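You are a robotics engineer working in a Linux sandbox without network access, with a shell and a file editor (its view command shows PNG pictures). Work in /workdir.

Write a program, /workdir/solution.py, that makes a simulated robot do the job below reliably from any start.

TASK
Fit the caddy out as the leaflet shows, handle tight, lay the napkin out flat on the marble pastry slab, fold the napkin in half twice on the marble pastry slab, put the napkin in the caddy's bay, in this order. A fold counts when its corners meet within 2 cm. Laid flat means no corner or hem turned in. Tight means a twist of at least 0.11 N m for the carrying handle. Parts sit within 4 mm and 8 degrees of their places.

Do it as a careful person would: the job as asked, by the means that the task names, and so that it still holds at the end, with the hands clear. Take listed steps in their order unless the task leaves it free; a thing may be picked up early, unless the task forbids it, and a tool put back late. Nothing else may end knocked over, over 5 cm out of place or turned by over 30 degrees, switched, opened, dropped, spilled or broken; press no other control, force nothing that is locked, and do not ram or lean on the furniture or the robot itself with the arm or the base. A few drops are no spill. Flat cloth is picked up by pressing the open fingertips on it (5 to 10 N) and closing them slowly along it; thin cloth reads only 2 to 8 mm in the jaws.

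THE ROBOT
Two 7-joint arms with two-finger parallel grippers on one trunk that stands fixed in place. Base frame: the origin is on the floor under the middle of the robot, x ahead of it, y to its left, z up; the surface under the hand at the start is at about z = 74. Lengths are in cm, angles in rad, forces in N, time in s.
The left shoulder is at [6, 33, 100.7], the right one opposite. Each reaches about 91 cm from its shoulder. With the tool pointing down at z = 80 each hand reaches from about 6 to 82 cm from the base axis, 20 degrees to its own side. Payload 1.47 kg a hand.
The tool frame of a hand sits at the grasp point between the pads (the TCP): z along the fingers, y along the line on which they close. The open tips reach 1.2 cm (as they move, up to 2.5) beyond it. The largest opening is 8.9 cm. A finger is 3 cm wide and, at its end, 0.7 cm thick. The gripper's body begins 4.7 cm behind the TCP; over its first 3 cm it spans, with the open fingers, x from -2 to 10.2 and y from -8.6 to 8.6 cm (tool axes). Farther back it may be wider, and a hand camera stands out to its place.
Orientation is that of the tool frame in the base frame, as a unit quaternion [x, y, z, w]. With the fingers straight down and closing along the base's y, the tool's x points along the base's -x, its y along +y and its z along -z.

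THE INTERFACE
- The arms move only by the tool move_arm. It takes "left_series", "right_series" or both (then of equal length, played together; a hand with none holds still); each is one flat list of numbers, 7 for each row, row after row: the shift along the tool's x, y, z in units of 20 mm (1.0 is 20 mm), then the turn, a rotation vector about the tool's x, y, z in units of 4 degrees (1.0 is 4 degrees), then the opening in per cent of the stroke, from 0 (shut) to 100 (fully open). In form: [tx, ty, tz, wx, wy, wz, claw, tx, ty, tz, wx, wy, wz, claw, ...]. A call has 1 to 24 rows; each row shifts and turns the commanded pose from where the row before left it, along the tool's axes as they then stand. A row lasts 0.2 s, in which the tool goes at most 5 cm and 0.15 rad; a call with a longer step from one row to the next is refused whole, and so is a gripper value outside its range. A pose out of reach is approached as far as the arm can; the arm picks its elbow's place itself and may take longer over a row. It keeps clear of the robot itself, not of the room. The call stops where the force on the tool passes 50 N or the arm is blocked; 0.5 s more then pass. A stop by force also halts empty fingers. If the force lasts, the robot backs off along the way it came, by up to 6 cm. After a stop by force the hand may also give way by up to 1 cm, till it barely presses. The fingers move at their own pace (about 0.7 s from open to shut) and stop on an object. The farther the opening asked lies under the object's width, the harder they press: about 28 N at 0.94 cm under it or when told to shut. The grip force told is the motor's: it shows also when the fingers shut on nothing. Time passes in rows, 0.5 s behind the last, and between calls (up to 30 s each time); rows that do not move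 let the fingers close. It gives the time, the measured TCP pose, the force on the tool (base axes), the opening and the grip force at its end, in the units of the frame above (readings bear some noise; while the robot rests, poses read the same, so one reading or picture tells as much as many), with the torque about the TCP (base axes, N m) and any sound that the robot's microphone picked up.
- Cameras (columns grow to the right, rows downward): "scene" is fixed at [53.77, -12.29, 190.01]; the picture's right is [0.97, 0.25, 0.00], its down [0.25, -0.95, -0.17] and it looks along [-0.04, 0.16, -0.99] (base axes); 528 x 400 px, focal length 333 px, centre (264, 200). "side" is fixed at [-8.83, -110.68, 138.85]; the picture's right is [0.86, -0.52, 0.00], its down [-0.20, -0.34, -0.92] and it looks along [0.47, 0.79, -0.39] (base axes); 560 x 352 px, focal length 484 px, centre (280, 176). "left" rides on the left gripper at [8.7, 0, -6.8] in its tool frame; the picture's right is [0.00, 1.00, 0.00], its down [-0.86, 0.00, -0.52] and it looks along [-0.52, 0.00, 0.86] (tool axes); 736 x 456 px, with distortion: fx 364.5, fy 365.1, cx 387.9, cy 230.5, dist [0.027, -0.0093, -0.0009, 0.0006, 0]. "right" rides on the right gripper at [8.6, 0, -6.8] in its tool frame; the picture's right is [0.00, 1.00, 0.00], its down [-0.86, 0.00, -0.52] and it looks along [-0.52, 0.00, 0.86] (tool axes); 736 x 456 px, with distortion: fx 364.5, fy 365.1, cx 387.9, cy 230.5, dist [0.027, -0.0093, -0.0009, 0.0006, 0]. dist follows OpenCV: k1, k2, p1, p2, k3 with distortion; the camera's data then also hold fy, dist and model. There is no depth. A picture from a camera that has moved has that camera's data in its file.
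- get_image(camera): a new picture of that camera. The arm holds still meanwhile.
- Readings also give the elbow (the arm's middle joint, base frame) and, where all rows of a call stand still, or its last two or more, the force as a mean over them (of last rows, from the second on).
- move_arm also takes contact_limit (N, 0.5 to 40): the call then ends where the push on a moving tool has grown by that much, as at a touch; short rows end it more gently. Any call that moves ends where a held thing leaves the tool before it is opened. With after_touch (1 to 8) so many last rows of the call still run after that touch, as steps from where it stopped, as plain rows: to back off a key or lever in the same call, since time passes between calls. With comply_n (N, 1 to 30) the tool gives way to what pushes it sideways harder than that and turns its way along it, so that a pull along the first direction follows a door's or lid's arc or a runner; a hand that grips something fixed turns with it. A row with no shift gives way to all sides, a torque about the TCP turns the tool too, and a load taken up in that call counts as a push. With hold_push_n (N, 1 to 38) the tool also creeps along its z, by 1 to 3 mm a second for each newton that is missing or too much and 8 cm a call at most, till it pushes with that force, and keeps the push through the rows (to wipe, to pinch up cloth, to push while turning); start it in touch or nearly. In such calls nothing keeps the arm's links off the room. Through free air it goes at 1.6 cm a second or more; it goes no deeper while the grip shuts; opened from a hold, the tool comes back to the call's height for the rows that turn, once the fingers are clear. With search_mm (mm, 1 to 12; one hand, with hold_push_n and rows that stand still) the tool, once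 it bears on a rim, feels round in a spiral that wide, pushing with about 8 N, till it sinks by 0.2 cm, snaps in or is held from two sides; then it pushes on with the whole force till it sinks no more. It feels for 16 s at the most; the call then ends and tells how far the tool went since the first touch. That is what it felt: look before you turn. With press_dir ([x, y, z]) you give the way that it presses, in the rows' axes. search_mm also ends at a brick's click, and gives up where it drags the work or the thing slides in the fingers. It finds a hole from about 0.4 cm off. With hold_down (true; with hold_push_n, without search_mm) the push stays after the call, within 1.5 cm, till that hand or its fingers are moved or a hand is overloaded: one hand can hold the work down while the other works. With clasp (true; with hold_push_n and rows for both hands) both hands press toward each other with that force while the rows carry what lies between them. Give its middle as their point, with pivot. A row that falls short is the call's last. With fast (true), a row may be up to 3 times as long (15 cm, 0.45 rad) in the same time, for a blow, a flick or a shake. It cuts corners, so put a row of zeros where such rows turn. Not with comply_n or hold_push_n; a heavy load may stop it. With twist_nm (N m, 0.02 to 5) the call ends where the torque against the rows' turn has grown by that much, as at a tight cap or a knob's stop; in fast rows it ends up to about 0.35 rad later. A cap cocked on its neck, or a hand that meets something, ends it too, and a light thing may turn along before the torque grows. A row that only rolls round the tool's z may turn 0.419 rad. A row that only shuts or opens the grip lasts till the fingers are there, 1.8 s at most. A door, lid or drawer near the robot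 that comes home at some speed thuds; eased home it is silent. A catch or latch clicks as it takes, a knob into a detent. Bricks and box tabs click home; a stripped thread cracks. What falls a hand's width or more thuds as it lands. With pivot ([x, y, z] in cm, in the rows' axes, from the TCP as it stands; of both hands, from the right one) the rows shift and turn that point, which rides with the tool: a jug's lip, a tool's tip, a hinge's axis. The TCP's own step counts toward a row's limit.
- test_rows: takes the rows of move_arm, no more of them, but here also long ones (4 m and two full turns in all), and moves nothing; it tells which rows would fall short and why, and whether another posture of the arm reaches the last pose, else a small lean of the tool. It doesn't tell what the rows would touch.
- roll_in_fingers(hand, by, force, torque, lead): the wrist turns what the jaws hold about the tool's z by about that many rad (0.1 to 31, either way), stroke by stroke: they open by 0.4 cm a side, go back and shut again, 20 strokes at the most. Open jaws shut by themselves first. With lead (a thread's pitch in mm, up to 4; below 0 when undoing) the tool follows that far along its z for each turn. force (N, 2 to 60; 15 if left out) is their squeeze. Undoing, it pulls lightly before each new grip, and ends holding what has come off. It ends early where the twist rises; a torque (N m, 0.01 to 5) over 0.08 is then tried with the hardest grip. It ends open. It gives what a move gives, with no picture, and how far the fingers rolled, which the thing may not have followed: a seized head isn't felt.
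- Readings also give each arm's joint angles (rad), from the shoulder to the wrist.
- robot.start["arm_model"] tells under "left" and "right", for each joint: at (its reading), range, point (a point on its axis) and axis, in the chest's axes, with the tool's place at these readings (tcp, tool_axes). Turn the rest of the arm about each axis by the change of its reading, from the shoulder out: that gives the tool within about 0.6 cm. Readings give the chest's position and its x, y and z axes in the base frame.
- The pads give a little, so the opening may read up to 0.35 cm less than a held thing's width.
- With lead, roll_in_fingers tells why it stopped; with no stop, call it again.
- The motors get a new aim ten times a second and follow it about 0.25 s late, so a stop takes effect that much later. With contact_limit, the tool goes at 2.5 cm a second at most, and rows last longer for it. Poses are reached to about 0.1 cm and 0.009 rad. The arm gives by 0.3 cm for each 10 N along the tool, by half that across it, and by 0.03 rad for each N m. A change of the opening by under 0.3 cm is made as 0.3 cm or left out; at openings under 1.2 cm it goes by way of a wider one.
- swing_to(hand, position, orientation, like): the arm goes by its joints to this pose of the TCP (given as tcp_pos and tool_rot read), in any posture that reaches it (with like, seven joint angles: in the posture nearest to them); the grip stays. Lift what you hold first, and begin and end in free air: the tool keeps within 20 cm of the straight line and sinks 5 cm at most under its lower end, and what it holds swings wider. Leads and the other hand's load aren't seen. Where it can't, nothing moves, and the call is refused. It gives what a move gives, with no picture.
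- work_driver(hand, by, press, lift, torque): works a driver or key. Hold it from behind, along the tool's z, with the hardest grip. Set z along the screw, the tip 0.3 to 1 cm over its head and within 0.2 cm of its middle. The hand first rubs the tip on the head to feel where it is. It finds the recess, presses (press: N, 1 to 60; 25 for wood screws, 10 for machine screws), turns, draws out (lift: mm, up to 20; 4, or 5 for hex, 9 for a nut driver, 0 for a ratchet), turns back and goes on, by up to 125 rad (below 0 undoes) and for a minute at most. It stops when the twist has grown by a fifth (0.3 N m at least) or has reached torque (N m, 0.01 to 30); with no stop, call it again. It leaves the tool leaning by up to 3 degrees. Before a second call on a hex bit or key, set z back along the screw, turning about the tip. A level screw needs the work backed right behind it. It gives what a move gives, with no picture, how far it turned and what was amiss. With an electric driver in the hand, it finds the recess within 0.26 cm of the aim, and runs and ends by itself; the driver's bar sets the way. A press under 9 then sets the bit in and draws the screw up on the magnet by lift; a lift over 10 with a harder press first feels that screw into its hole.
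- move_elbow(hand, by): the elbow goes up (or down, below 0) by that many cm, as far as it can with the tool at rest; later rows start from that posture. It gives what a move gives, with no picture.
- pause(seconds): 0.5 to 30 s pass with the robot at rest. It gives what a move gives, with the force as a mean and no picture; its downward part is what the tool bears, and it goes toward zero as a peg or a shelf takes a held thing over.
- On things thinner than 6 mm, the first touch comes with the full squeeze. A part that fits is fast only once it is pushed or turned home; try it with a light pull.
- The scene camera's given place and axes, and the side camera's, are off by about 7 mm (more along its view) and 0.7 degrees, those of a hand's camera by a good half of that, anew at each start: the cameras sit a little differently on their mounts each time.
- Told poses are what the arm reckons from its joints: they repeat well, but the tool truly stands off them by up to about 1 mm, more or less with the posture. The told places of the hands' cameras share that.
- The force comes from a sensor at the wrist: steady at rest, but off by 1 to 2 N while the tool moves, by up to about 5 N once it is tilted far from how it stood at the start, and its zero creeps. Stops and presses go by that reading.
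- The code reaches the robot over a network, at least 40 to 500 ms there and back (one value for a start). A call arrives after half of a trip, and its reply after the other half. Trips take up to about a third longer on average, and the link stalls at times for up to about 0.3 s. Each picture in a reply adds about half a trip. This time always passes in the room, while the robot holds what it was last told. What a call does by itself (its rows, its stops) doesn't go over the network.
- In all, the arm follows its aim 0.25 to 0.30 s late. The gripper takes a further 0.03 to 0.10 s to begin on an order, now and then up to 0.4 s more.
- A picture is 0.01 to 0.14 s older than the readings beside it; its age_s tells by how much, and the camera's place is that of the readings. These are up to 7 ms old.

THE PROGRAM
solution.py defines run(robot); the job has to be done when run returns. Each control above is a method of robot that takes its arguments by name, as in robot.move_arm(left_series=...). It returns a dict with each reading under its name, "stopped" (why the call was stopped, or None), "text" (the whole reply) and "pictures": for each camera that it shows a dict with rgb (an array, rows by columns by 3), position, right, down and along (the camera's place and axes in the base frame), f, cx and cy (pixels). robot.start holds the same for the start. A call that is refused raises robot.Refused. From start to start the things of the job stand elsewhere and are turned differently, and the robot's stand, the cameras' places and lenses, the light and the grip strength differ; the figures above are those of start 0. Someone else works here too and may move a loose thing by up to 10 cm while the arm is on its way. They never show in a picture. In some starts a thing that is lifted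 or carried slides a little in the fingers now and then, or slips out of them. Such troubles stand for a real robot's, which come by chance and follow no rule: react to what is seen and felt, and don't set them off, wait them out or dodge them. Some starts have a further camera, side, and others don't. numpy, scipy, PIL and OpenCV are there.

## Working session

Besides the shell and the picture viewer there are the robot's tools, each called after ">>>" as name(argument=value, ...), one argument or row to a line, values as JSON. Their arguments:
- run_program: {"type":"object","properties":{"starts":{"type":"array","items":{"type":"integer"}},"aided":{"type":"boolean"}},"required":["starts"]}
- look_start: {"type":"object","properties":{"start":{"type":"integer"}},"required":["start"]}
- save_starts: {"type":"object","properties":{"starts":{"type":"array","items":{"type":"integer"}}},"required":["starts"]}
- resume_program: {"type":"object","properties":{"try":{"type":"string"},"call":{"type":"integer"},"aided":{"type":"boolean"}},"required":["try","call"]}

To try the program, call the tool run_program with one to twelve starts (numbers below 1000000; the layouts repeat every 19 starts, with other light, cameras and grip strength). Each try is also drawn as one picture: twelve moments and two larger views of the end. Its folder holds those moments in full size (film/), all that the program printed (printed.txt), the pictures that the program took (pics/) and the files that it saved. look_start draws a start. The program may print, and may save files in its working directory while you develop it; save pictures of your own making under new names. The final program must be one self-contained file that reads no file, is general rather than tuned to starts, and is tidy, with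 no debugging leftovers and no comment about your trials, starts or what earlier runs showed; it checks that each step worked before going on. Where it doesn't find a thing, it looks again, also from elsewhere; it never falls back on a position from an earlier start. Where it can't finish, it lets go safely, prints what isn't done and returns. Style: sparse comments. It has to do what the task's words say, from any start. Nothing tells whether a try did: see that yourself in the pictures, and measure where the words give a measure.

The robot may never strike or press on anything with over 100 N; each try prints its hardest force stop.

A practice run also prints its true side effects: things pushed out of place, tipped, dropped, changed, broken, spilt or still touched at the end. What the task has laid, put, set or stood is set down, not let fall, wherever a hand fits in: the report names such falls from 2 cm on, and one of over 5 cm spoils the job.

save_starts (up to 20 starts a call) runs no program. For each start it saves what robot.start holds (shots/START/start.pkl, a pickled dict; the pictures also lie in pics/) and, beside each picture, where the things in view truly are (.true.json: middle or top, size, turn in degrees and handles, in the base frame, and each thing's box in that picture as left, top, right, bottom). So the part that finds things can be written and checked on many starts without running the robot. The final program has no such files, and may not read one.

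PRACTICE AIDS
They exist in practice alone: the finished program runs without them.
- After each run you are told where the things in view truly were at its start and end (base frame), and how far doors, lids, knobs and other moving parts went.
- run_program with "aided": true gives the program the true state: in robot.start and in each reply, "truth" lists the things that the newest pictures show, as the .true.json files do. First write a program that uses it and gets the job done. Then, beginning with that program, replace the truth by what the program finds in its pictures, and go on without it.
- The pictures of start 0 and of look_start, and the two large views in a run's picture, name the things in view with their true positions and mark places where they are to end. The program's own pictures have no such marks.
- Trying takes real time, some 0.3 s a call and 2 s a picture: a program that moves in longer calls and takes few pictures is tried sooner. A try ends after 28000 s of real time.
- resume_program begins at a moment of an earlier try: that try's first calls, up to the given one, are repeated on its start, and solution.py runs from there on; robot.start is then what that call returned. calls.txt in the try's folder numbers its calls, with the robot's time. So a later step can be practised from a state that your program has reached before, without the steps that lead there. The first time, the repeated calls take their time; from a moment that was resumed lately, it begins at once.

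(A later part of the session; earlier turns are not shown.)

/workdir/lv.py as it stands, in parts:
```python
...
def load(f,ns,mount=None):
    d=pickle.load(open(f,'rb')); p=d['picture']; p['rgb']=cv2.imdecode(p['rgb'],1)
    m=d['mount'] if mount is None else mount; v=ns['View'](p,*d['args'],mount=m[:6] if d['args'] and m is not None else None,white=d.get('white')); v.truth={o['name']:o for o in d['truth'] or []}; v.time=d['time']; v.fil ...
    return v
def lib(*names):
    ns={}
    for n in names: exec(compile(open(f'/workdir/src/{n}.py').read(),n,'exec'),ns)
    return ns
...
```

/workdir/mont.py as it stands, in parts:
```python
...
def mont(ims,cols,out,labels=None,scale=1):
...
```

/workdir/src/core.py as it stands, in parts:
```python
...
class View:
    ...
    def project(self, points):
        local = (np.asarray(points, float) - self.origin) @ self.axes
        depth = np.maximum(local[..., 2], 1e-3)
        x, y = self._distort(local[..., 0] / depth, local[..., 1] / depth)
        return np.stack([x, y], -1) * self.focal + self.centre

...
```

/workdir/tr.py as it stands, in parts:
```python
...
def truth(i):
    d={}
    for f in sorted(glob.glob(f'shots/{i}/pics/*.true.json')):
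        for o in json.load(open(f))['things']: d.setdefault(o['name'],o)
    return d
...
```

>>> resume_program(
  try="012_start57",
  call=119,
  aided=true,
)

```text
start 57: the program ran to its end; ended at 591 s after 97 calls; force stops 0; side effects: none; picture: runs/013_start57/film.png
truly, at the start (base frame, cm): table caddy middle [49.7, 17.4, 75.9], turned -173.0 degrees; salt shaker middle [47.1, 45.4, 78.3], turned 26.0 degrees; pepper shaker middle [29.7, 27.0, 78.3], turned -6.0 degrees; toothpick holder middle [54.3, 36.6, 78.1], turned -55.0 degrees; mustard pot middle [40.3, 42.1, 77.1], turned 21.0 degrees; mustard pot lid middle [48.0, 36.5, 76.3], turned -90.0 degrees; carrying handle middle [54.0, 42.7, 81.1], turned -90.0 degrees; napkin middle [59.7, -26.4, 75.8], its own corners [[60.0, -35.2, 74.1], [51.9, -27.5, 74.2], [65.6, -15.0, 74.1], [74.9, -27.7, 74.1]], 31% lying open; marble pastry slab top [49.5, -19.5, 74.0], turned 90.0 degrees; caddy's bay top [49.3, 20.3, 75.6], turned -173.0 degrees; small maple board middle [43.5, 25.5, 74.5], turned -90.0 degrees; handle block middle [54.0, 42.7, 75.8], turned -90.0 degrees; caddy leaflet middle [80.1, 14.1, 87.3], turned -89.0 degrees
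truly, at the end (base frame, cm): table caddy middle [49.7, 17.4, 75.9], turned -173.0 degrees; salt shaker middle [47.1, 45.4, 78.3], turned 26.0 degrees; pepper shaker middle [29.7, 27.0, 78.3], turned -6.0 degrees; toothpick holder middle [54.3, 36.6, 78.1], turned -55.0 degrees; mustard pot middle [40.3, 42.1, 77.1], turned 21.0 degrees; mustard pot lid middle [48.0, 36.5, 76.3], turned -90.0 degrees; carrying handle middle [54.0, 42.7, 81.1], turned -90.0 degrees; napkin middle [46.3, -20.3, 74.1], its own corners [[62.5, -37.1, 74.1], [30.4, -36.2, 74.2], [30.1, -4.0, 74.2], [61.8, -4.4, 75.2]], 96% lying open; marble pastry slab top [49.5, -19.5, 74.0], turned 90.0 degrees; caddy's bay top [49.4, 20.3, 75.6], turned -173.0 degrees; handle block middle [54.0, 42.7, 75.8], turned -90.0 degrees; small maple board middle [43.5, 25.5, 74.5], turned -90.0 degrees
```

```bash
cd /workdir && cat src/room.py src/cloth_see.py
```

```text
# ---------------------------------------------------------------- room for the hands

# The hand behind its fingers as spheres (x, y, z, radius) in the tool's axes.
BODY = np.array([(0, 0, -6.7, 2.0), (0, 3.3, -6.7, 2.0), (0, -3.3, -6.7, 2.0), (0, 6.5, -6.8, 2.2),
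                 (0, -6.5, -6.8, 2.2), (4.2, 0, -7.0, 2.3), (8.0, 1.6, -7.1, 2.5), (8.0, -1.6, -7.1, 2.5),
                 (6, 0, -12, 3.0), (0, 0, -12, 4.4), (0, 0, -18, 5.2), (0, 0, -25, 5.5)])
FOREARM = np.array([7.6, 15.0, 23.0, 31.0])
ARM_RADII = np.concatenate([BODY[:, 3], np.full(len(FOREARM), 6.0)])
WRIST_RANGE = 2.85
AMPLE = 3.0


def finger_shape(width):
    y, tip = width / 2, tip_length(width)
    one = np.array([(x, y + 0.38, tip - 0.4, 0.42) for x in (-1.1, 0, 1.1)]
                   + [(x, y + 0.6, tip - 1.7, 0.62) for x in (-0.9, 0.9)]
                   + [(x, y + 1.1, tip - 3.4, 1.1) for x in (-0.5, 0.5)] + [(0, y + 2.0, -3.4, 1.9)])
    return np.concatenate([one, one * (1, -1, 1, 1)])


SOLID_HAND = np.concatenate([finger_shape(width) for width in (STROKE, 6, 3, 0)])


class Room:
    """Boxes with rounded sides that the hands keep clear of, and ways between them."""

    def __init__(self, rig):
        self.rig, self.boxes = rig, {}

    def add(self, name, rect, top, radius=0.0):
        self.boxes[name] = rect, top, radius

    def distance(self, points, skip=()):
        nearest = np.full(points.shape[:-1], 99.0)
        for name, (rect, top, radius) in self.boxes.items():
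            if name not in skip:
                beside = np.linalg.norm(np.maximum(abs(rect.local(points)) - rect.size / 2, 0), axis=-1)
                nearest = np.minimum(nearest, np.hypot(np.maximum(beside - radius, 0), np.maximum(points[..., 2] - top, 0)))
        return nearest

    def arm(self, hand, positions, axes):
        body = positions[:, None] + BODY[:, :3] @ axes.transpose(0, 2, 1)
        back = unit(self.rig.shoulder[hand] + 12 * UP - body[:, -1])
        return np.concatenate([body, body[:, -1:] + FOREARM[:, None] * back[:, None]], 1)

    def margins(self, hand, positions, axes, front, skip=(), floor=None):
        """The least room left in each pose by the arm and by the spheres at its front."""
        arm, ahead = self.arm(hand, positions, axes), positions[:, None] + front[:, :3] @ axes.transpose(0, 2, 1)
        room = [4 * self.rig.slack(hand, positions, axes),
                (self.distance(np.concatenate([arm, ahead], 1), skip) - np.append(ARM_RADII, front[:, 3])).min(1),
                (arm[..., 2] - ARM_RADII).min(1) - max(self.rig.table, floor or 0)]
        if floor:
            room.append((ahead[..., 2] - front[:, 3]).min(1) - floor + 0.4)
        return np.min(room, axis=0)

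    def travel(self, hand, goal, front, floor, skip=(), grip=None, wanted=2.0):
        """Takes a hand to a pose by the lowest way that leaves the wanted room."""
        rig = self.rig
        start, ways = rig.pose(hand), []
        lowest = min((p + front[:, :3] @ axes.T)[:, 2].min() - p[2] for p, axes in (start, goal)) - front[:, 3].min()
        pose_at = rig.leg(hand, start, goal, rig.wrist(hand), 1)[1]
        aside = at(across(unit((goal[0] - start[0])[:2])), 0)
        options = lattice((0, 1.5, 3, 5, 8, 12, 17, 26), (0, -6, 6, -12, 12), (0.5, 1, 0))
        for lift, detour, turned in sorted(options, key=lambda option: abs(option) @ (1, 0.15, 0)):
            first, last = (rig.in_reach(hand, at(p, max(p[2], floor + 0.7 - lowest + lift)), axes) for p, axes in (start, goal))
            middle = rig.in_reach(hand, (first[0] + last[0]) / 2 + detour * aside, pose_at(turned)[1])
            way = [first, (*middle, grip), last, goal]
            trace = rig.trace([{hand: stop} for stop in way], 1.5)[hand]
            positions, axes = (np.array(column) for column in list(zip(*trace))[:2])
            level = np.linalg.norm(positions[:, None, :2] - [start[0][:2], goal[0][:2]], axis=-1).min(1) > 1.0
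            level |= np.array([min(norm(r - start[1]), norm(r - goal[1])) > 0.2 for r in axes])
            margin = self.margins(hand, positions, axes, front, skip)[level].min(initial=AMPLE)
            ways.append((margin - 0.002 * len(ways), way))
            if margin > wanted:
                break
        rig.go(hand, *max(ways, key=lambda way: way[0])[1])

    def reach(self, hand, goal, grip=None):
        self.travel(hand, goal, SOLID_HAND, self.rig.table + 9, grip=grip)

    def view(self, hand, spot, height, offset):
        self.reach(hand, self.rig.over(hand, spot, height, offset), 100)
        return self.rig.look(hand)

    def postures(self, grips, leans, front):
        """For hands given as (fingertips, heading, wrist) the best of their (lean, toward): score and axes."""
        options = []
        for hand, (tips, heading, wrist) in grips.items():
            choices = np.array(leans(hand, tips, heading))
            axes = tool(heading, choices[:, 0], choices[:, 1])
            positions = tips - TIP * axes[..., 2]
            margin = np.minimum(self.margins(hand, positions, axes, front), min(AMPLE, 10 * (WRIST_RANGE - abs(wrist))))
            options.append((margin, choices[:, 0] ** 2, axes, self.arm(hand, positions, axes)))
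        score, cost = options[0][:2]
        if len(options) == 2:
            (margin0, cost0, _, arm0), (margin1, cost1, _, arm1) = options
            apart = np.linalg.norm(arm0[:, None, :, None] - arm1[None, :, None], axis=-1)
            apart = (apart - ARM_RADII[:, None] - ARM_RADII).min((2, 3))
            score, cost = np.minimum(np.minimum.outer(margin0, margin1), apart - 1.0), np.add.outer(cost0, cost1)
        best = np.unravel_index(np.argmax(score - 2 * cost + 4 * np.minimum(score, 1)), score.shape)
        return float(score[best] - 0.5 * cost[best]), {hand: option[2][i] for hand, option, i in zip(grips, options, best)}


def calibrate(rig, hand, spot):
    """Finds how a camera sits on its mount, with bare marble behind the fingers."""
    for heading in rig.outward(hand, spot) + np.array([0.0, 0.5]):
        views = []
        for height in (21, 14):
            position = at(spot + 0.25 * height * ray(heading), rig.table + height)
            rig.go(hand, (*rig.in_reach(hand, position, tool(heading, 0.4)), 100))
            views.append(rig.look(hand))
        rig.mount[hand] = fit_mount(views)
        if rig.mount[hand] is not None:
            return


def survey(rig, room):
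    """Finds the slab, the leaflet and the table's height, and calibrates the cameras on the way."""
    for shift in ((0, 0), (10, 0), (0, 12), (0, -12)):
        spots = {hand: rig.shoulder[hand][:2] * (1, 0.75) + (43, 0) + shift for hand in HANDS}
        rig.move([{hand: rig.above(hand, 34, 100) for hand in HANDS},
                  {hand: rig.over(hand, spots[hand], 52, (-10, 0)) for hand in HANDS}])
        views = [rig.look(camera) for camera in ("left", "right", "scene")]
        slab, bare = find_slab(views, rig.table)
        if slab:
            break
    else:
        raise Failed("the marble slab was not found")
    rig.move([{hand: rig.over(hand, spots[hand] * (1, 0.6) + (27, 10), 44, (-36, spots[hand][1] / 2)) for hand in HANDS}])
    views += [rig.look(hand) for hand in HANDS]
    rig.move([{hand: rig.parked(hand) for hand in HANDS}])
    for hand in HANDS:
        calibrate(rig, hand, bare)
        if hand == "right":
            rig.go(hand, (at(bare, rig.table + 5), tool(rig.outward(hand, bare))))
            if rig.go(hand, (at(bare, rig.table - 1), None), step=0.4, contact_limit=2):
                rig.call("pause", seconds=0.5)
                rig.table = rig.pose(hand)[0][2] - tip_length(rig.width(hand)) + 0.03 * rig.force(hand)[2]
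        rig.go(hand, rig.above(hand, 16), rig.parked(hand))
    for view in views:
        view.correct(np.zeros(6) if rig.mount.get(view.hand) is None else rig.mount[view.hand])
    slab = refine_slab([view for view in views if view.hand], slab, rig.table)
    for view in views:
        white = marble_white(view, slab, rig.table)
        view.white = rig.white.setdefault(view.hand or "scene", np.array([215.0, 205, 190]) if white is None else white)
    leaflet = find_leaflet(views, slab, rig.table)
    log(rig, 'survey', slab.centre, slab.angle, rig.table, 'leaf', leaflet and (leaflet.centre, np.degrees(leaflet.angle)), find_leaflet.info, rig.mount, rig.white)
    if leaflet is None:
        raise Failed("the leaflet was not found")
    for level in range(1, 5):
        room.add(f"leaflet {level}", Rect(leaflet.centre, leaflet.angle, (LEAFLET[0] * (1.25 - level / 4), LEAFLET[1])),
                 rig.table + LEAFLET_HEIGHT * level / 4, 0.3)
    return slab, views
# ---------------------------------------------------------------- seeing the napkin

SIDE = 33.0
PITCH = SIDE / 8
STRIPE = 0.75
CHECK = PITCH - STRIPE


def disc(radius):
    size = 2 * int(round(radius)) + 1
    return cv2.getStructuringElement(cv2.MORPH_ELLIPSE, (size, size))


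def largest(mask):
    labels, _ = ndimage.label(mask)
    return ndimage.binary_fill_holes(labels == 1 + np.argmax(np.bincount(labels.ravel())[1:]))


class Hem:
    """A straight stretch of the napkin's own edge, with the cloth on its left."""

    def __init__(self, start, end):
        self.ends, self.length, self.way = np.array([start, end]), norm(end - start), unit(end - start)
        self.inward = across(self.way)
        self.checks, self.corner = [], [0.0, 0.0]


class Cloth:
    """The napkin as pictures from above show it: outline, whole checks and hems."""

    def __init__(self, views, centre, z, slab):
        self.grid = grid = Grid(centre, 42, 0.125, z)
        self.rgb, self.seen = np.zeros(grid.shape + (3,), np.uint8), np.zeros(grid.shape, bool)
        for view in views:
            seen = view.sees(grid.points)
            self.rgb[seen], self.seen = view.sample(view.rgb, grid.points)[seen], self.seen | seen
        self.tone = greenness(self.rgb)
        sure = self.seen & (self.tone > 0.25)
        if sure.sum() * grid.step ** 2 < 30:
            raise Failed("the napkin is not in view")
        green = (self.seen & (self.tone > 0.33 * np.median(self.tone[sure]))).astype(np.uint8)
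        green = cv2.morphologyEx(green, cv2.MORPH_OPEN, disc(1))
        self.mask = self._with_border(largest(cv2.morphologyEx(green, cv2.MORPH_CLOSE, disc(1.1 / grid.step))), slab)
        self.green = (green > 0) & self.mask
        self.area = self.mask.sum() * grid.step ** 2
        self.centre = grid.xy[self.mask].mean(0)
        self.cut = grid.xy[ndimage.binary_dilation(self.mask, iterations=8) & ~self.seen]
        contour = max(cv2.findContours(self.mask.astype(np.uint8), cv2.RETR_EXTERNAL,
                                       cv2.CHAIN_APPROX_NONE)[0], key=len)
        self.outline = grid.place(contour[:, 0, ::-1])
        if cv2.contourArea(self.outline.astype(np.float32), oriented=True) < 0:
            self.outline = self.outline[::-1]
        self.checks = self._whole_checks()
        self.hems = self._hems()

    def _with_border(self, mask, slab):
        """Adds the pale stripes along the edge, which are yellower than the marble beside them."""
        logs = np.log(cv2.GaussianBlur(self.rgb.astype(np.float32), (0, 0), 1.0) + 4)
        tint, away = logs[..., 1] - logs[..., 2], ndimage.distance_transform_edt(~mask) * self.grid.step
        marble = self.seen & (slab.margin(self.grid.xy) > 0.5)
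        ring = (marble & (away > 1.3) & (away < 3)).astype(np.float32)
        beside = cv2.GaussianBlur(tint * ring, (0, 0), 12) / (cv2.GaussianBlur(ring, (0, 0), 12) + 1e-6)
        pale = marble & (away < 1.1) & (tint > beside + 0.065)
        return largest(mask | cv2.morphologyEx((mask | pale).astype(np.uint8), cv2.MORPH_OPEN, disc(2)))

    @cached_property
    def shape(self):
        """The rectangle that fits the outline best."""
        centre, size, angle = cv2.minAreaRect(self.outline.astype(np.float32))
        rect = Rect(centre, math.radians(angle), size)
        for _ in range(3):
            local = rect.local(self.outline)
            axis = np.argmin(rect.size / 2 - abs(local), 1)
            sides = [local[(axis == i) & (sign * local[:, i] > 0)] for i in (0, 1) for sign in (-1, 1)]
            if min(map(len, sides)) < 10:
                break
            spread = np.concatenate([(side - side.mean(0)) @ (1, 1j) * (1j if i < 2 else 1) for i, side in enumerate(sides)])
            low, high = np.reshape([np.median(side[:, i // 2]) for i, side in enumerate(sides)], (2, 2)).T
            rect = Rect(rect.world((low + high) / 2), rect.angle + np.angle((spread ** 2).sum()) / 2, high - low)
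        return rect

    @cached_property
    def flaws(self):
        """How far the outline strays from its rectangle, and how far it stays from that one's corners."""
        return (float(abs(self.shape.margin(self.outline)).max()),
                float(np.linalg.norm(self.outline[:, None] - self.shape.corners(), axis=-1).min(0).max()))

    @cached_property
    def sides(self):
        """The distances between the outline's corners."""
        local = self.shape.local(self.outline)
        corners = local[np.argmax(local @ np.array([(-1, 1, 1, -1), (-1, -1, 1, 1)]), 0)]
        return np.linalg.norm(corners - np.roll(corners, 1, 0), axis=1)

    def bite(self, point, reach=3.7):
        """The middle of the cloth that lies near a point of the outline."""
        cloth = self.grid.xy[self.mask]
        return cloth[np.linalg.norm(cloth - point, axis=1) < reach].mean(0)

    def covers(self, xy):
        return self.grid.read(self.mask, xy) > 0.5

    def _whole_checks(self):
        checks = []
        labels, _ = ndimage.label(self.green)
        for index, box in enumerate(ndimage.find_objects(labels), 1):
            xy = self.grid.xy[box][labels[box] == index]
            area = len(xy) * self.grid.step ** 2
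            if not 0.72 * CHECK ** 2 < area < 1.3 * CHECK ** 2:
                continue
            centre = xy.mean(0)
            angle = (np.angle(np.sum(((xy - centre) @ [1, 1j]) ** 4)) + np.pi) / 4
            local = (xy - centre) @ np.array([ray(angle), across(ray(angle))]).T
            sides = np.ptp(local, axis=0)
            if area > 0.86 * sides.prod() and np.all(abs(sides - CHECK) < 0.65):
                checks.append((centre, angle))
        return checks

    def _hems(self):
        hems = []
        probe = np.array([(out, side) for out in (1.5, 2.2, 2.9) for side in (-1.1, 0, 1.1)])
        for (centre, angle), quarter in itertools.product(self.checks, range(4)):
            out = ray(angle + quarter * np.pi / 2)
            edge = centre + out * CHECK / 2
            beyond = edge + probe @ np.array([out, across(out)])
            if self.covers(beyond).any() or self.grid.read(self.seen, beyond).min() < 0.5:
                continue
            found = Hem(*self._follow(self.outline[np.argmin(np.linalg.norm(self.outline - edge, axis=1))], across(out)))
            if abs(found.way @ out) > 0.13 or not -0.5 < (edge - found.ends[0]) @ found.inward < STRIPE + 0.5:
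                continue
            for hem in hems:
                if np.linalg.norm(hem.ends - found.ends, axis=1).max() < 2.5:
                    break
            else:
                hems.append(hem := found)
            hem.checks.append(centre)
        for hem, other, end in itertools.product(hems, hems, (0, 1)):
            if abs(other.way @ hem.way) < 0.25 and norm(other.ends[1 - end] - hem.ends[end]) < 2.6:
                reach = (other.ends[0] - hem.ends[0]) @ other.inward / (hem.way @ other.inward)
                gap = np.linalg.norm(self.outline - hem.ends[0] - reach * hem.way, axis=1).min()
                hem.corner[end] = 1.0 if gap < 0.55 else 0.5
        return [hem for hem in hems if len(hem.checks) > 1 or any(hem.corner)]

    def tips(self):
        """Jutting points of the outline as (likeness to a true corner, place, way out), best first."""
        steps = np.linalg.norm(np.diff(self.outline, axis=0, append=self.outline[:1]), axis=1)
        run = np.cumsum(steps) - steps

        def outline_at(offset):
            return np.stack([np.interp(run + offset, run, xy, period=steps.sum()) for xy in self.outline.T], -1)

        arms = [(outline_at(5.0 * side) - outline_at(0.5 * side)) @ [1, 1j] for side in (-1, 1)]
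        bend = np.angle(-arms[1] / arms[0])
        slope = np.gradient(cv2.GaussianBlur(self.tone, (0, 0), 1.0))
        slope = (slope[0] + 1j * slope[1]) * ndimage.binary_erosion(self.mask, iterations=6)
        weave = slope ** 4 / (abs(slope) ** 2 + 1e-9)
        tips = []
        for i in np.flatnonzero((bend > 0.6) & (bend == ndimage.maximum_filter1d(bend, 41, mode="wrap"))):
            out = np.angle(-sum(arm[i] / abs(arm[i]) for arm in arms))
            near = np.linalg.norm(self.grid.xy - self.outline[i], axis=-1) < 8.0
            grain = weave[near].sum() / (abs(weave[near]).sum() + 1e-9)
            square = np.mean([np.real(grain * np.conj(arm[i] / abs(arm[i])) ** 4) for arm in arms])
            tips.append((square - 0.6 * abs(bend[i] - np.pi / 2), self.outline[i], ray(out)))
        return sorted(tips, key=lambda tip: -tip[0])

    def vertices(self, tips):
        """The corners of the outline's hull as (likeness to a true corner, place)."""
        hull = cv2.approxPolyDP(cv2.convexHull(self.outline.astype(np.float32)), 1.0, True)[:, 0].astype(float)
        corners = [(hem.corner[end], hem.ends[end]) for hem in self.hems for end in (0, 1)]
        corners += [(0.5 * max(likeness, 0) + 0.5 * ramp(norm(place - self.centre), 16, 22), place) for likeness, place, _ in tips]
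        return [(max([likeness for likeness, place in corners if norm(place - vertex) < 2.5], default=0), vertex) for vertex in hull]

    def _follow(self, point, way):
        """The ends of the straight run of the outline through a point."""
        count = len(self.outline)
        middle = int(np.argmin(np.linalg.norm(self.outline - point, axis=1)))
        ring = np.roll(self.outline, count // 2 - middle, axis=0)
        for tolerance in (0.7, 0.9, 1.0):
            off = np.flatnonzero(abs((ring - point) @ across(way)) > tolerance)
            first = off[off < count // 2].max(initial=-1) + 1
            run = ring[first:off[off > count // 2].min(initial=count)]
            along = (run - point) @ way
            core = run[(along > along.min() + 0.8) & (along < along.max() - 0.8)]
            if len(core) > 20:
                point, fitted = core.mean(0), np.linalg.svd(core - core.mean(0), full_matrices=False)[2][0]
                way = fitted * np.sign(fitted @ way)
        along, off = (run - point) @ way, (run - point) @ across(way)
        ends = []
        for limit, sign in ((along.min(), 1), (along.max(), -1)):
            near = abs(along - limit - 2.0 * sign) < 1.0
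            ends.append(point + limit * way + (np.median(off[near]) if near.any() else 0) * across(way))
        return ends
```

```bash
cd /workdir && cat runs/013_start57/log.txt | cut -c1-330; ls runs/013_start57 | head -40; cat lv.py mont.py
```

```text
[340/744] LOOK 2 open 0.98 top 75.7 gaps [30.6, 32.0, 32.4, 32.8, 45.1, 45.3] z [74.1, 74.1, 74.1, 75.4] err [0.3, 0.99] area 0.99 size [32.84, 33.06] sides [32.52, 31.76, 32.51, 31.51] flaws [1.2, 0.96] cut 0 hems [[32, [0.0, 1.0]], [33, [1.0, 0.5]], [25, [0.0, 0.0]], [23, [0.5, 0.0]], [32, [0.5, 0.0]]]
[340/744] VARIANT {'c': 1.7, 'h': 4, 'open': 45, 'on': 3}
[340/744] LAY hem [29.78, -16.71] 178 28.84 ['right', 'left'] to [-15.0, 0.0] 180 cpu 0.04
[359/782] pinch right [0.11, 0.09, 0.1] 0.2 [0.99, -0.01, 7.37] left [0.14, -0.23, 0.16] 0.2 [1.55, -0.03, 7.36]
[365/807] hang [0.2, 0.2]
[370/829] laid [0.2, 0.2] [0.0, 0.0]
[383/849] LOOK 3 open 0.94 top 75.7 gaps [31.2, 32.3, 32.6, 32.6, 45.1, 45.9] z [74.1, 74.1, 74.7, 75.2] err [0.54, 0.24] area 0.96 size [31.77, 32.89] sides [32.52, 31.63, 32.13, 32.25] flaws [1.42, 0.55] cut 0 hems [[32, [0.0, 0.5]], [28, [1.0, 0.0]], [33, [0.5, 1.0]]]
[388/858] VARIANT {'c': 1.7, 'h': 2, 'back': 0.45, 'on': 3.5}
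[388/858] NO PLAN [[0, 'hem']]
[394/867] LOOK 5 open 0.94 top 75.7 gaps [31.2, 32.3, 32.6, 32.6, 45.1, 45.9] z [74.1, 74.1, 74.7, 75.2] err [0.56, 0.24] area 0.96 size [31.74, 32.92] sides [32.52, 31.63, 32.26, 32.13] flaws [1.4, 0.62] cut 0 hems [[32, [0.0, 0.5]], [28, [1.0, 0.0]], [29, [0.0, 1.0]], [33, [0.5, 1.0]], [25, [0.5, 0.0]]]
[398/874] VARIANT {'c': 0.4, 'h': 2}
[398/874] LAY hem [32.32, -19.57] -179 28.92 ['right', 'left'] to [-15.0, 0.0] 180 cpu 0.04
[420/933] pinch right [0.17, -0.02, 0.11] 0.24 [-0.03, -0.74, 7.22] left [0.23, -0.16, 0.08] 0.24 [1.17, 0.09, 7.14]
[427/960] hang [0.24, 0.24]
[432/978] laid [0.24, 0.24] [0.0, 0.01]
[444/996] LOOK 7 open 0.96 top 75.7 gaps [32.3, 32.6, 32.7, 32.8, 45.3, 46.9] z [74.1, 74.1, 74.1, 75.2] err [0.69, 0.22] area 0.98 size [32.99, 32.39] sides [32.25, 32.25, 32.5, 32.25] flaws [0.98, 0.66] cut 0 hems [[33, [1.0, 0.0]], [33, [0.0, 0.5]], [33, [0.5, 1.0]], [24, [0.0, 1.0]]]
[449/1001] VARIANT {'c': 0.4, 'h': 3.5, 'on': 3}
[449/1001] LAY hem [32.57, -19.44] 180 28.99 ['right', 'left'] to [-15.0, 0.0] 180 cpu 0.04
[466/1031] pinch right [0.32, 0.01, 0.1] 0.2 [1.48, 0.04, 7.1] left [0.24, 0.04, 0.08] 0.2 [1.65, 0.26, 7.33]
[473/1056] hang [0.2, 0.2]
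[478/1074] laid [0.2, 0.2] [0.0, 0.01]
[490/1093] LOOK 9 open 0.98 top 75.4 gaps [32.0, 32.6, 32.6, 33.0, 45.2, 46.9] z [74.1, 74.1, 74.1, 75.2] err [0.62, 0.2] area 0.99 size [32.94, 32.55] sides [32.0, 32.25, 32.13, 32.75] flaws [0.81, 0.86] cut 0 hems [[33, [1.0, 1.0]], [33, [1.0, 0.5]], [33, [1.0, 1.0]], [24, [0.0, 1.0]], [25, [1.0, 0.0]], [33, [0.5, 1.0]]]
[495/1099] VARIANT {'c': 1.0, 'h': 2, 'pinch': 25}
[495/1099] LAY hem [32.64, -19.7] 180 28.94 ['right', 'left'] to [-15.0, 0.0] 180 cpu 0.04
[517/1144] pinch right [0.08, 0.03, 0.12] 0.16 [-0.49, 0.28, 7.04] left [0.13, -0.17, 0.04] 0.0 [0.19, -0.76, 6.84]
[530/1161] LOOK 11 open 0.97 top 75.2 gaps [32.3, 32.4, 32.7, 32.8, 45.3, 46.7] z [74.1, 74.1, 74.1, 75.2] err [0.62, 0.36] area 1.0 size [32.54, 33.16] sides [32.0, 32.38, 32.25, 32.5] flaws [0.84, 0.76] cut 0 hems [[33, [1.0, 1.0]], [33, [1.0, 1.0]], [33, [1.0, 0.5]], [33, [0.5, 1.0]]]
[534/1166] VARIANT {'c': 1.7, 'h': 2, 'press': 1}
[534/1166] LAY hem [33.05, -19.95] 180 29.0 ['right', 'left'] to [-15.0, 0.0] 180 cpu 0.04
[561/1222] pinch right [0.13, 0.07, 0.11] 0.2 [-0.02, -0.19, 7.13] left [0.03, -0.12, 0.06] 0.0 [0.08, 0.2, 6.97]
[576/1248] LOOK 13 open 0.96 top 75.2 gaps [31.7, 32.1, 32.2, 32.7, 44.7, 46.3] z [74.1, 74.2, 74.2, 75.2] err [0.35, 0.32] area 0.99 size [32.4, 33.23] sides [32.63, 31.62, 32.38, 31.63] flaws [0.95, 0.83] cut 0 hems [[33, [1.0, 1.0]], [32, [1.0, 1.0]], [32, [1.0, 0.5]], [33, [0.5, 1.0]]]
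[580/1254] VARIANT {'c': 1.7, 'h': 3.5, 'back': 0.6, 'on': 4, 'open': 45}
[580/1254] NO PLAN [[0, 'hem']]
[586/1262] LOOK 15 open 0.96 top 75.2 gaps [31.7, 32.1, 32.2, 32.7, 44.7, 46.3] z [74.1, 74.2, 74.2, 75.2] err [0.34, 0.33] area 0.99 size [33.17, 32.44] sides [31.38, 32.38, 31.88, 32.63] flaws [1.08, 0.81] cut 0 hems [[33, [1.0, 1.0]], [32, [1.0, 1.0]], [32, [1.0, 0.5]], [33, [0.5, 1.0]]]
calls.txt
film
film.png
log.txt
pics
printed.txt
solution.py
view_001_right.pkl
view_002_right.pkl
view_003_right.pkl
view_004_right.pkl
view_005_right.pkl
view_006_right.pkl
view_007_right.pkl
view_008_right.pkl
view_009_right.pkl
view_010_right.pkl
view_011_right.pkl
view_012_right.pkl
view_013_right.pkl
view_014_right.pkl
view_015_right.pkl
view_016_right.pkl
import os,sys,pickle,glob,cv2,numpy as np
sys.path.insert(0,'/workdir/src')
from mont import mont
def load(f,ns,mount=None):
    d=pickle.load(open(f,'rb')); p=d['picture']; p['rgb']=cv2.imdecode(p['rgb'],1)
    m=d['mount'] if mount is None else mount; v=ns['View'](p,*d['args'],mount=m[:6] if d['args'] and m is not None else None,white=d.get('white')); v.truth={o['name']:o for o in d['truth'] or []}; v.time=d['time']; v.file=f; v.table=d['table']
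    return v
def lib(*names):
    ns={}
    for n in names: exec(compile(open(f'/workdir/src/{n}.py').read(),n,'exec'),ns)
    return ns
def top(im): return np.ascontiguousarray(im[::-1,::-1,::-1] if im.ndim==3 else im[::-1,::-1])
def draw_cloth(c,v=None,crop=26,tips=True):
    im=c.rgb.copy(); im[~c.seen]//=2; g=c.grid
    P=lambda xy:tuple(int(round(t)) for t in g.cell(xy)[::-1])
    for p in c.outline: im[P(p)[1],P(p)[0]]=(255,255,0)
    for ce,a in c.checks: cv2.circle(im,P(ce),3,(255,255,255),-1)
    for h in c.hems: cv2.line(im,P(h.ends[0]),P(h.ends[1]),(255,0,255),2); cv2.circle(im,P(h.ends[0]),5,(0,0,255),[1,2,-1][int(2*h.corner[0])]); cv2.circle(im,P(h.ends[1]),5,(0,0,255),[1,2,-1][int(2*h.corner[1])])
    if v is not None and 'napkin' in v.truth:
        for q in v.truth['napkin']['own_corners']: cv2.circle(im,P(q),3,(255,0,0),-1)
    x,y=P(c.centre); n=int(crop/g.step); im=cv2.copyMakeBorder(im,n,n,n,n,0)[y:y+2*n,x:x+2*n]
    im=top(im)
    if tips:
        for sc,p,o in c.tips()[:3]:
            q=P(p); q=(n-(q[0]-x),n-(q[1]-y)); cv2.putText(im,'%.1f'%sc,q,0,0.5,(255,0,0),2); cv2.circle(im,q,2,(255,0,0),-1)
    return im
import sys,cv2,numpy as np
def mont(ims,cols,out,labels=None,scale=1):
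    h=max(i.shape[0] for i in ims); w=max(i.shape[1] for i in ims)
    rows=(len(ims)+cols-1)//cols
    M=np.zeros((rows*h,cols*w,3),np.uint8)
    for k,i in enumerate(ims):
        if i.ndim==2: i=cv2.cvtColor(i,cv2.COLOR_GRAY2BGR)
        r,c=divmod(k,cols); M[r*h:r*h+i.shape[0],c*w:c*w+i.shape[1]]=i
        if labels: cv2.putText(M,str(labels[k]),(c*w+4,r*h+18),0,0.6,(0,255,255),2)
    if scale!=1: M=cv2.resize(M,None,fx=scale,fy=scale,interpolation=cv2.INTER_AREA if scale<1 else cv2.INTER_CUBIC)
    cv2.imwrite(out,M)
if __name__=='__main__':
    out=sys.argv[1]; cols=int(sys.argv[2]); sc=float(sys.argv[3]); fs=sys.argv[4:]
    mont([cv2.imread(f) for f in fs],cols,out,[f.split('/')[-1][:-4] if len(fs)>1 else '' for f in fs],sc)
```

```bash
cd /workdir && cat > /tmp/m.py <<'E'
import sys; sys.path.insert(0,'/workdir')
from lv import *
ns=lib('core')
ims=[];L=[]
for n in (3,4,7,8,9,10,13,14):
    v=load('runs/013_start57/view_%03d_right.pkl'%n,ns); ims.append(v.rgb[:,:,::-1].copy()); L.append(n)
mont(ims,2,'/tmp/a.png',L)
E
python /tmp/m.py
```

```text
(no output)
```

View /tmp/a.png

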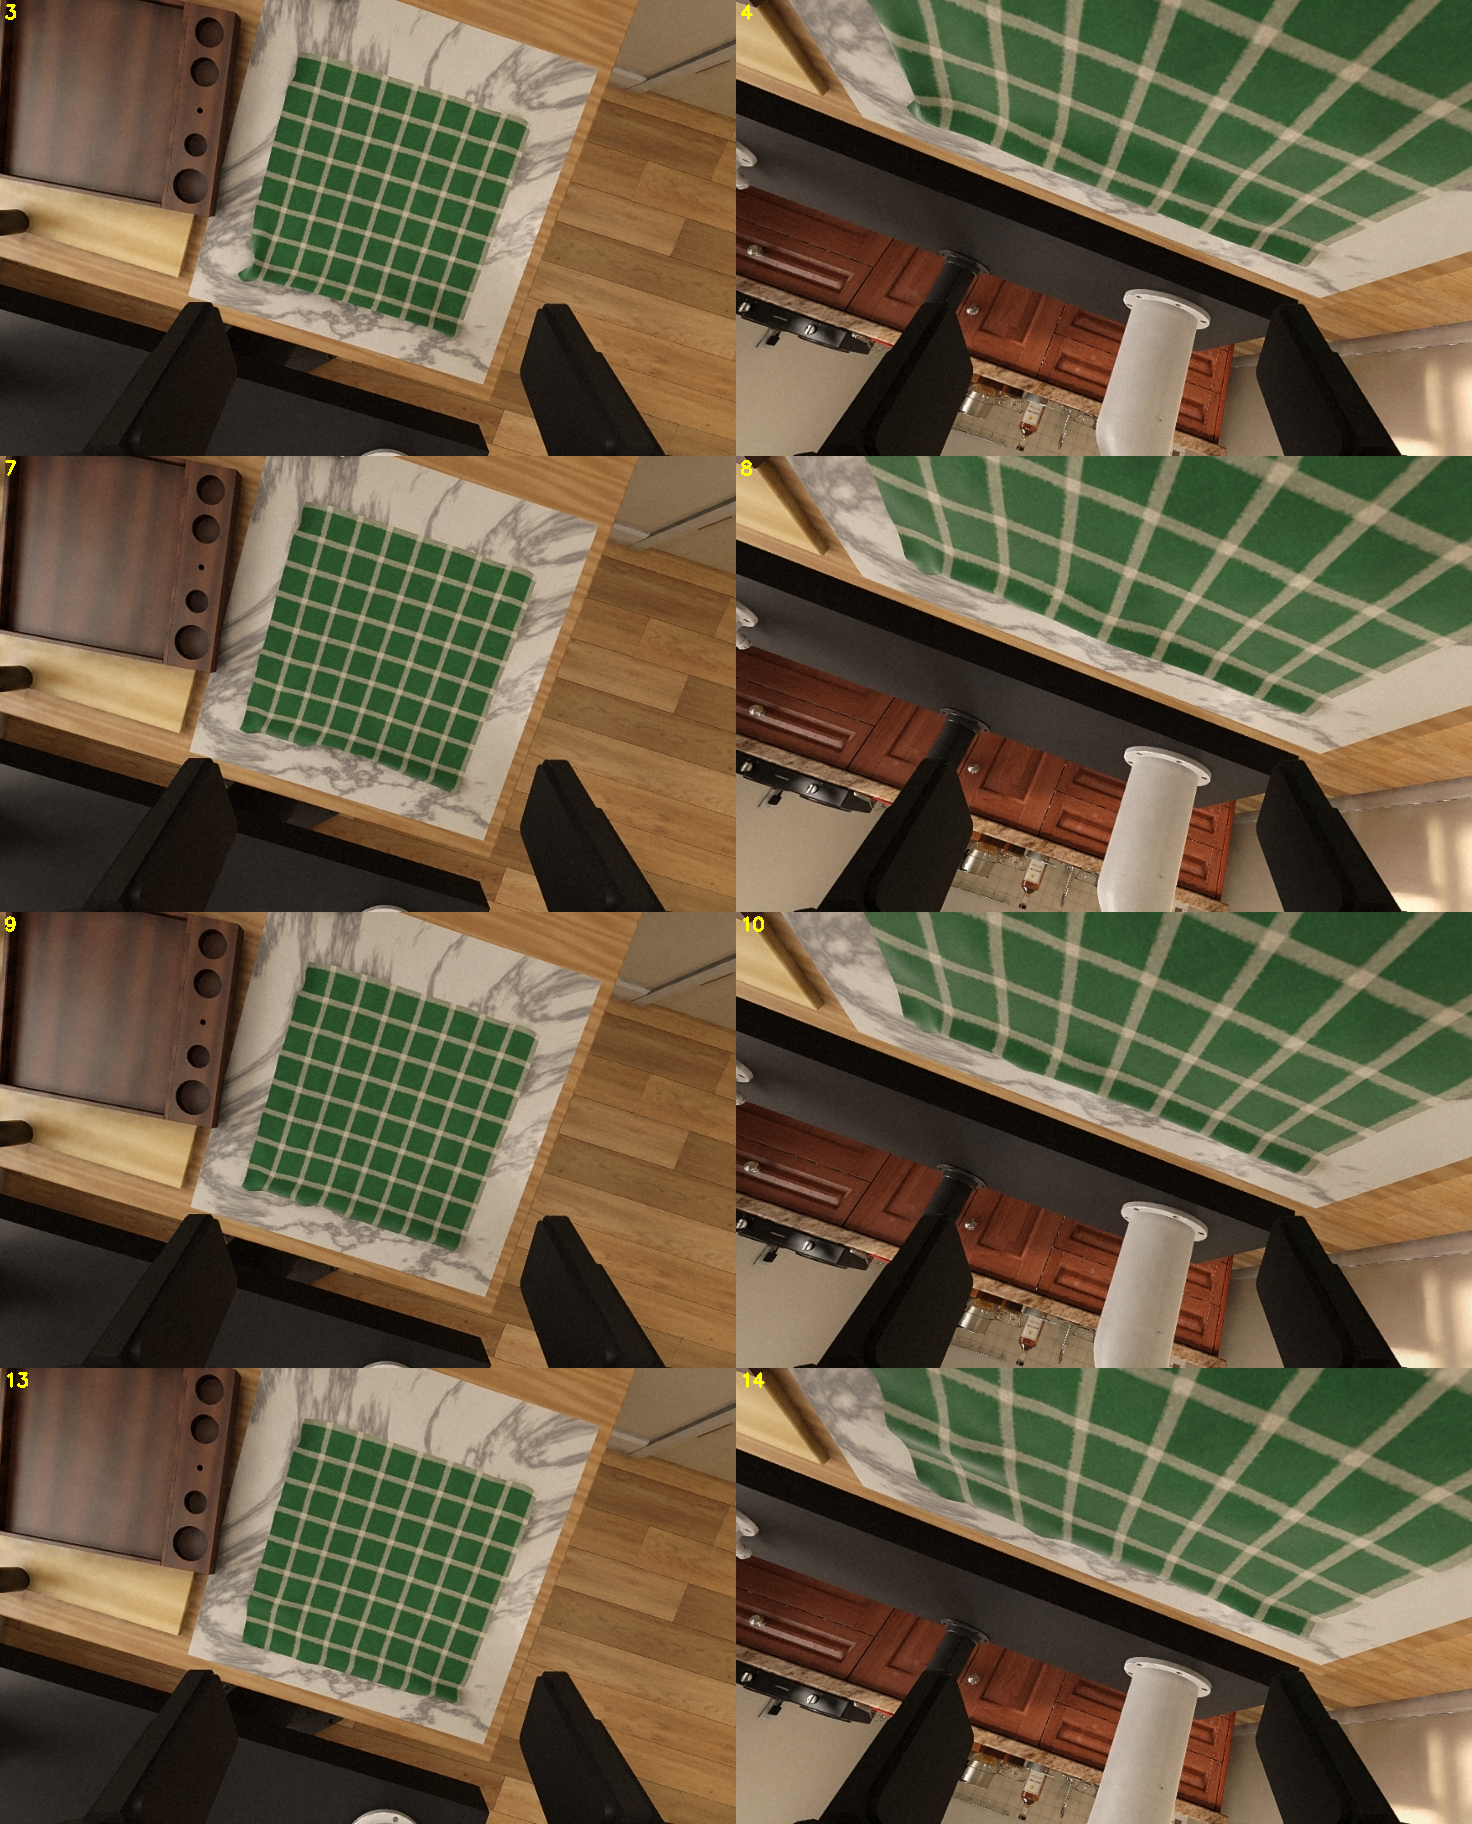

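```bash
cd /workdir && cat > /tmp/m.py <<'E'
import sys; sys.path.insert(0,'/workdir')
from lv import *
ns=lib('core')
ims=[];L=[]
for n in (2,3,7,9,11,13):
    v=load('runs/013_start57/view_%03d_right.pkl'%n,ns)
    q=np.array(v.truth['napkin']['own_corners']); print(n,q.tolist())
    for c in q:
        p=v.project(c); x,y=int(p[0]),int(p[1])
        im=cv2.resize(cv2.copyMakeBorder(v.rgb[:,:,::-1].copy(),40,40,40,40,0)[y+10:y+70,x+10:x+70],None,fx=4,fy=4,interpolation=cv2.INTER_CUBIC)
        cv2.circle(im,(int((p[0]-x+30.5)*4),int((p[1]-y+30.5)*4)),2,(0,0,255),-1)
        ims.append(im); L.append('%d z%.1f'%(n,c[2]))
mont(ims,4,'/tmp/a.png',L)
print(v.truth['napkin'])
E
python /tmp/m.py
```

```text
2 [[60.3, -34.7, 74.1], [27.5, -33.1, 74.1], [28.7, -2.5, 74.1], [60.7, -2.3, 75.4]]
3 [[63.5, -36.0, 74.1], [31.2, -35.7, 74.1], [31.5, -3.1, 74.7], [62.7, -3.4, 75.2]]
7 [[64.2, -36.5, 74.1], [31.4, -35.6, 74.1], [31.4, -3.0, 74.1], [63.7, -3.8, 75.2]]
9 [[63.8, -36.7, 74.1], [31.2, -36.1, 74.1], [31.1, -3.1, 74.1], [63.1, -4.1, 75.2]]
11 [[63.6, -37.0, 74.1], [30.8, -36.2, 74.1], [30.6, -3.9, 74.1], [63.0, -4.3, 75.2]]
13 [[62.5, -37.1, 74.1], [30.4, -36.2, 74.2], [30.1, -4.0, 74.2], [61.8, -4.4, 75.2]]
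{'name': 'napkin', 'centre': [46.3, -20.3, 74.1], 'corners': [[30.1, -4.0, 74.2], [30.4, -36.2, 74.2], [62.5, -37.1, 74.1], [61.8, -4.4, 75.2]], 'top_z': 75.2, 'own_corners': [[62.5, -37.1, 74.1], [30.4, -36.2, 74.2], [30.1, -4.0, 74.2], [61.8, -4.4, 75.2]], 'lies_open': 0.96}
```

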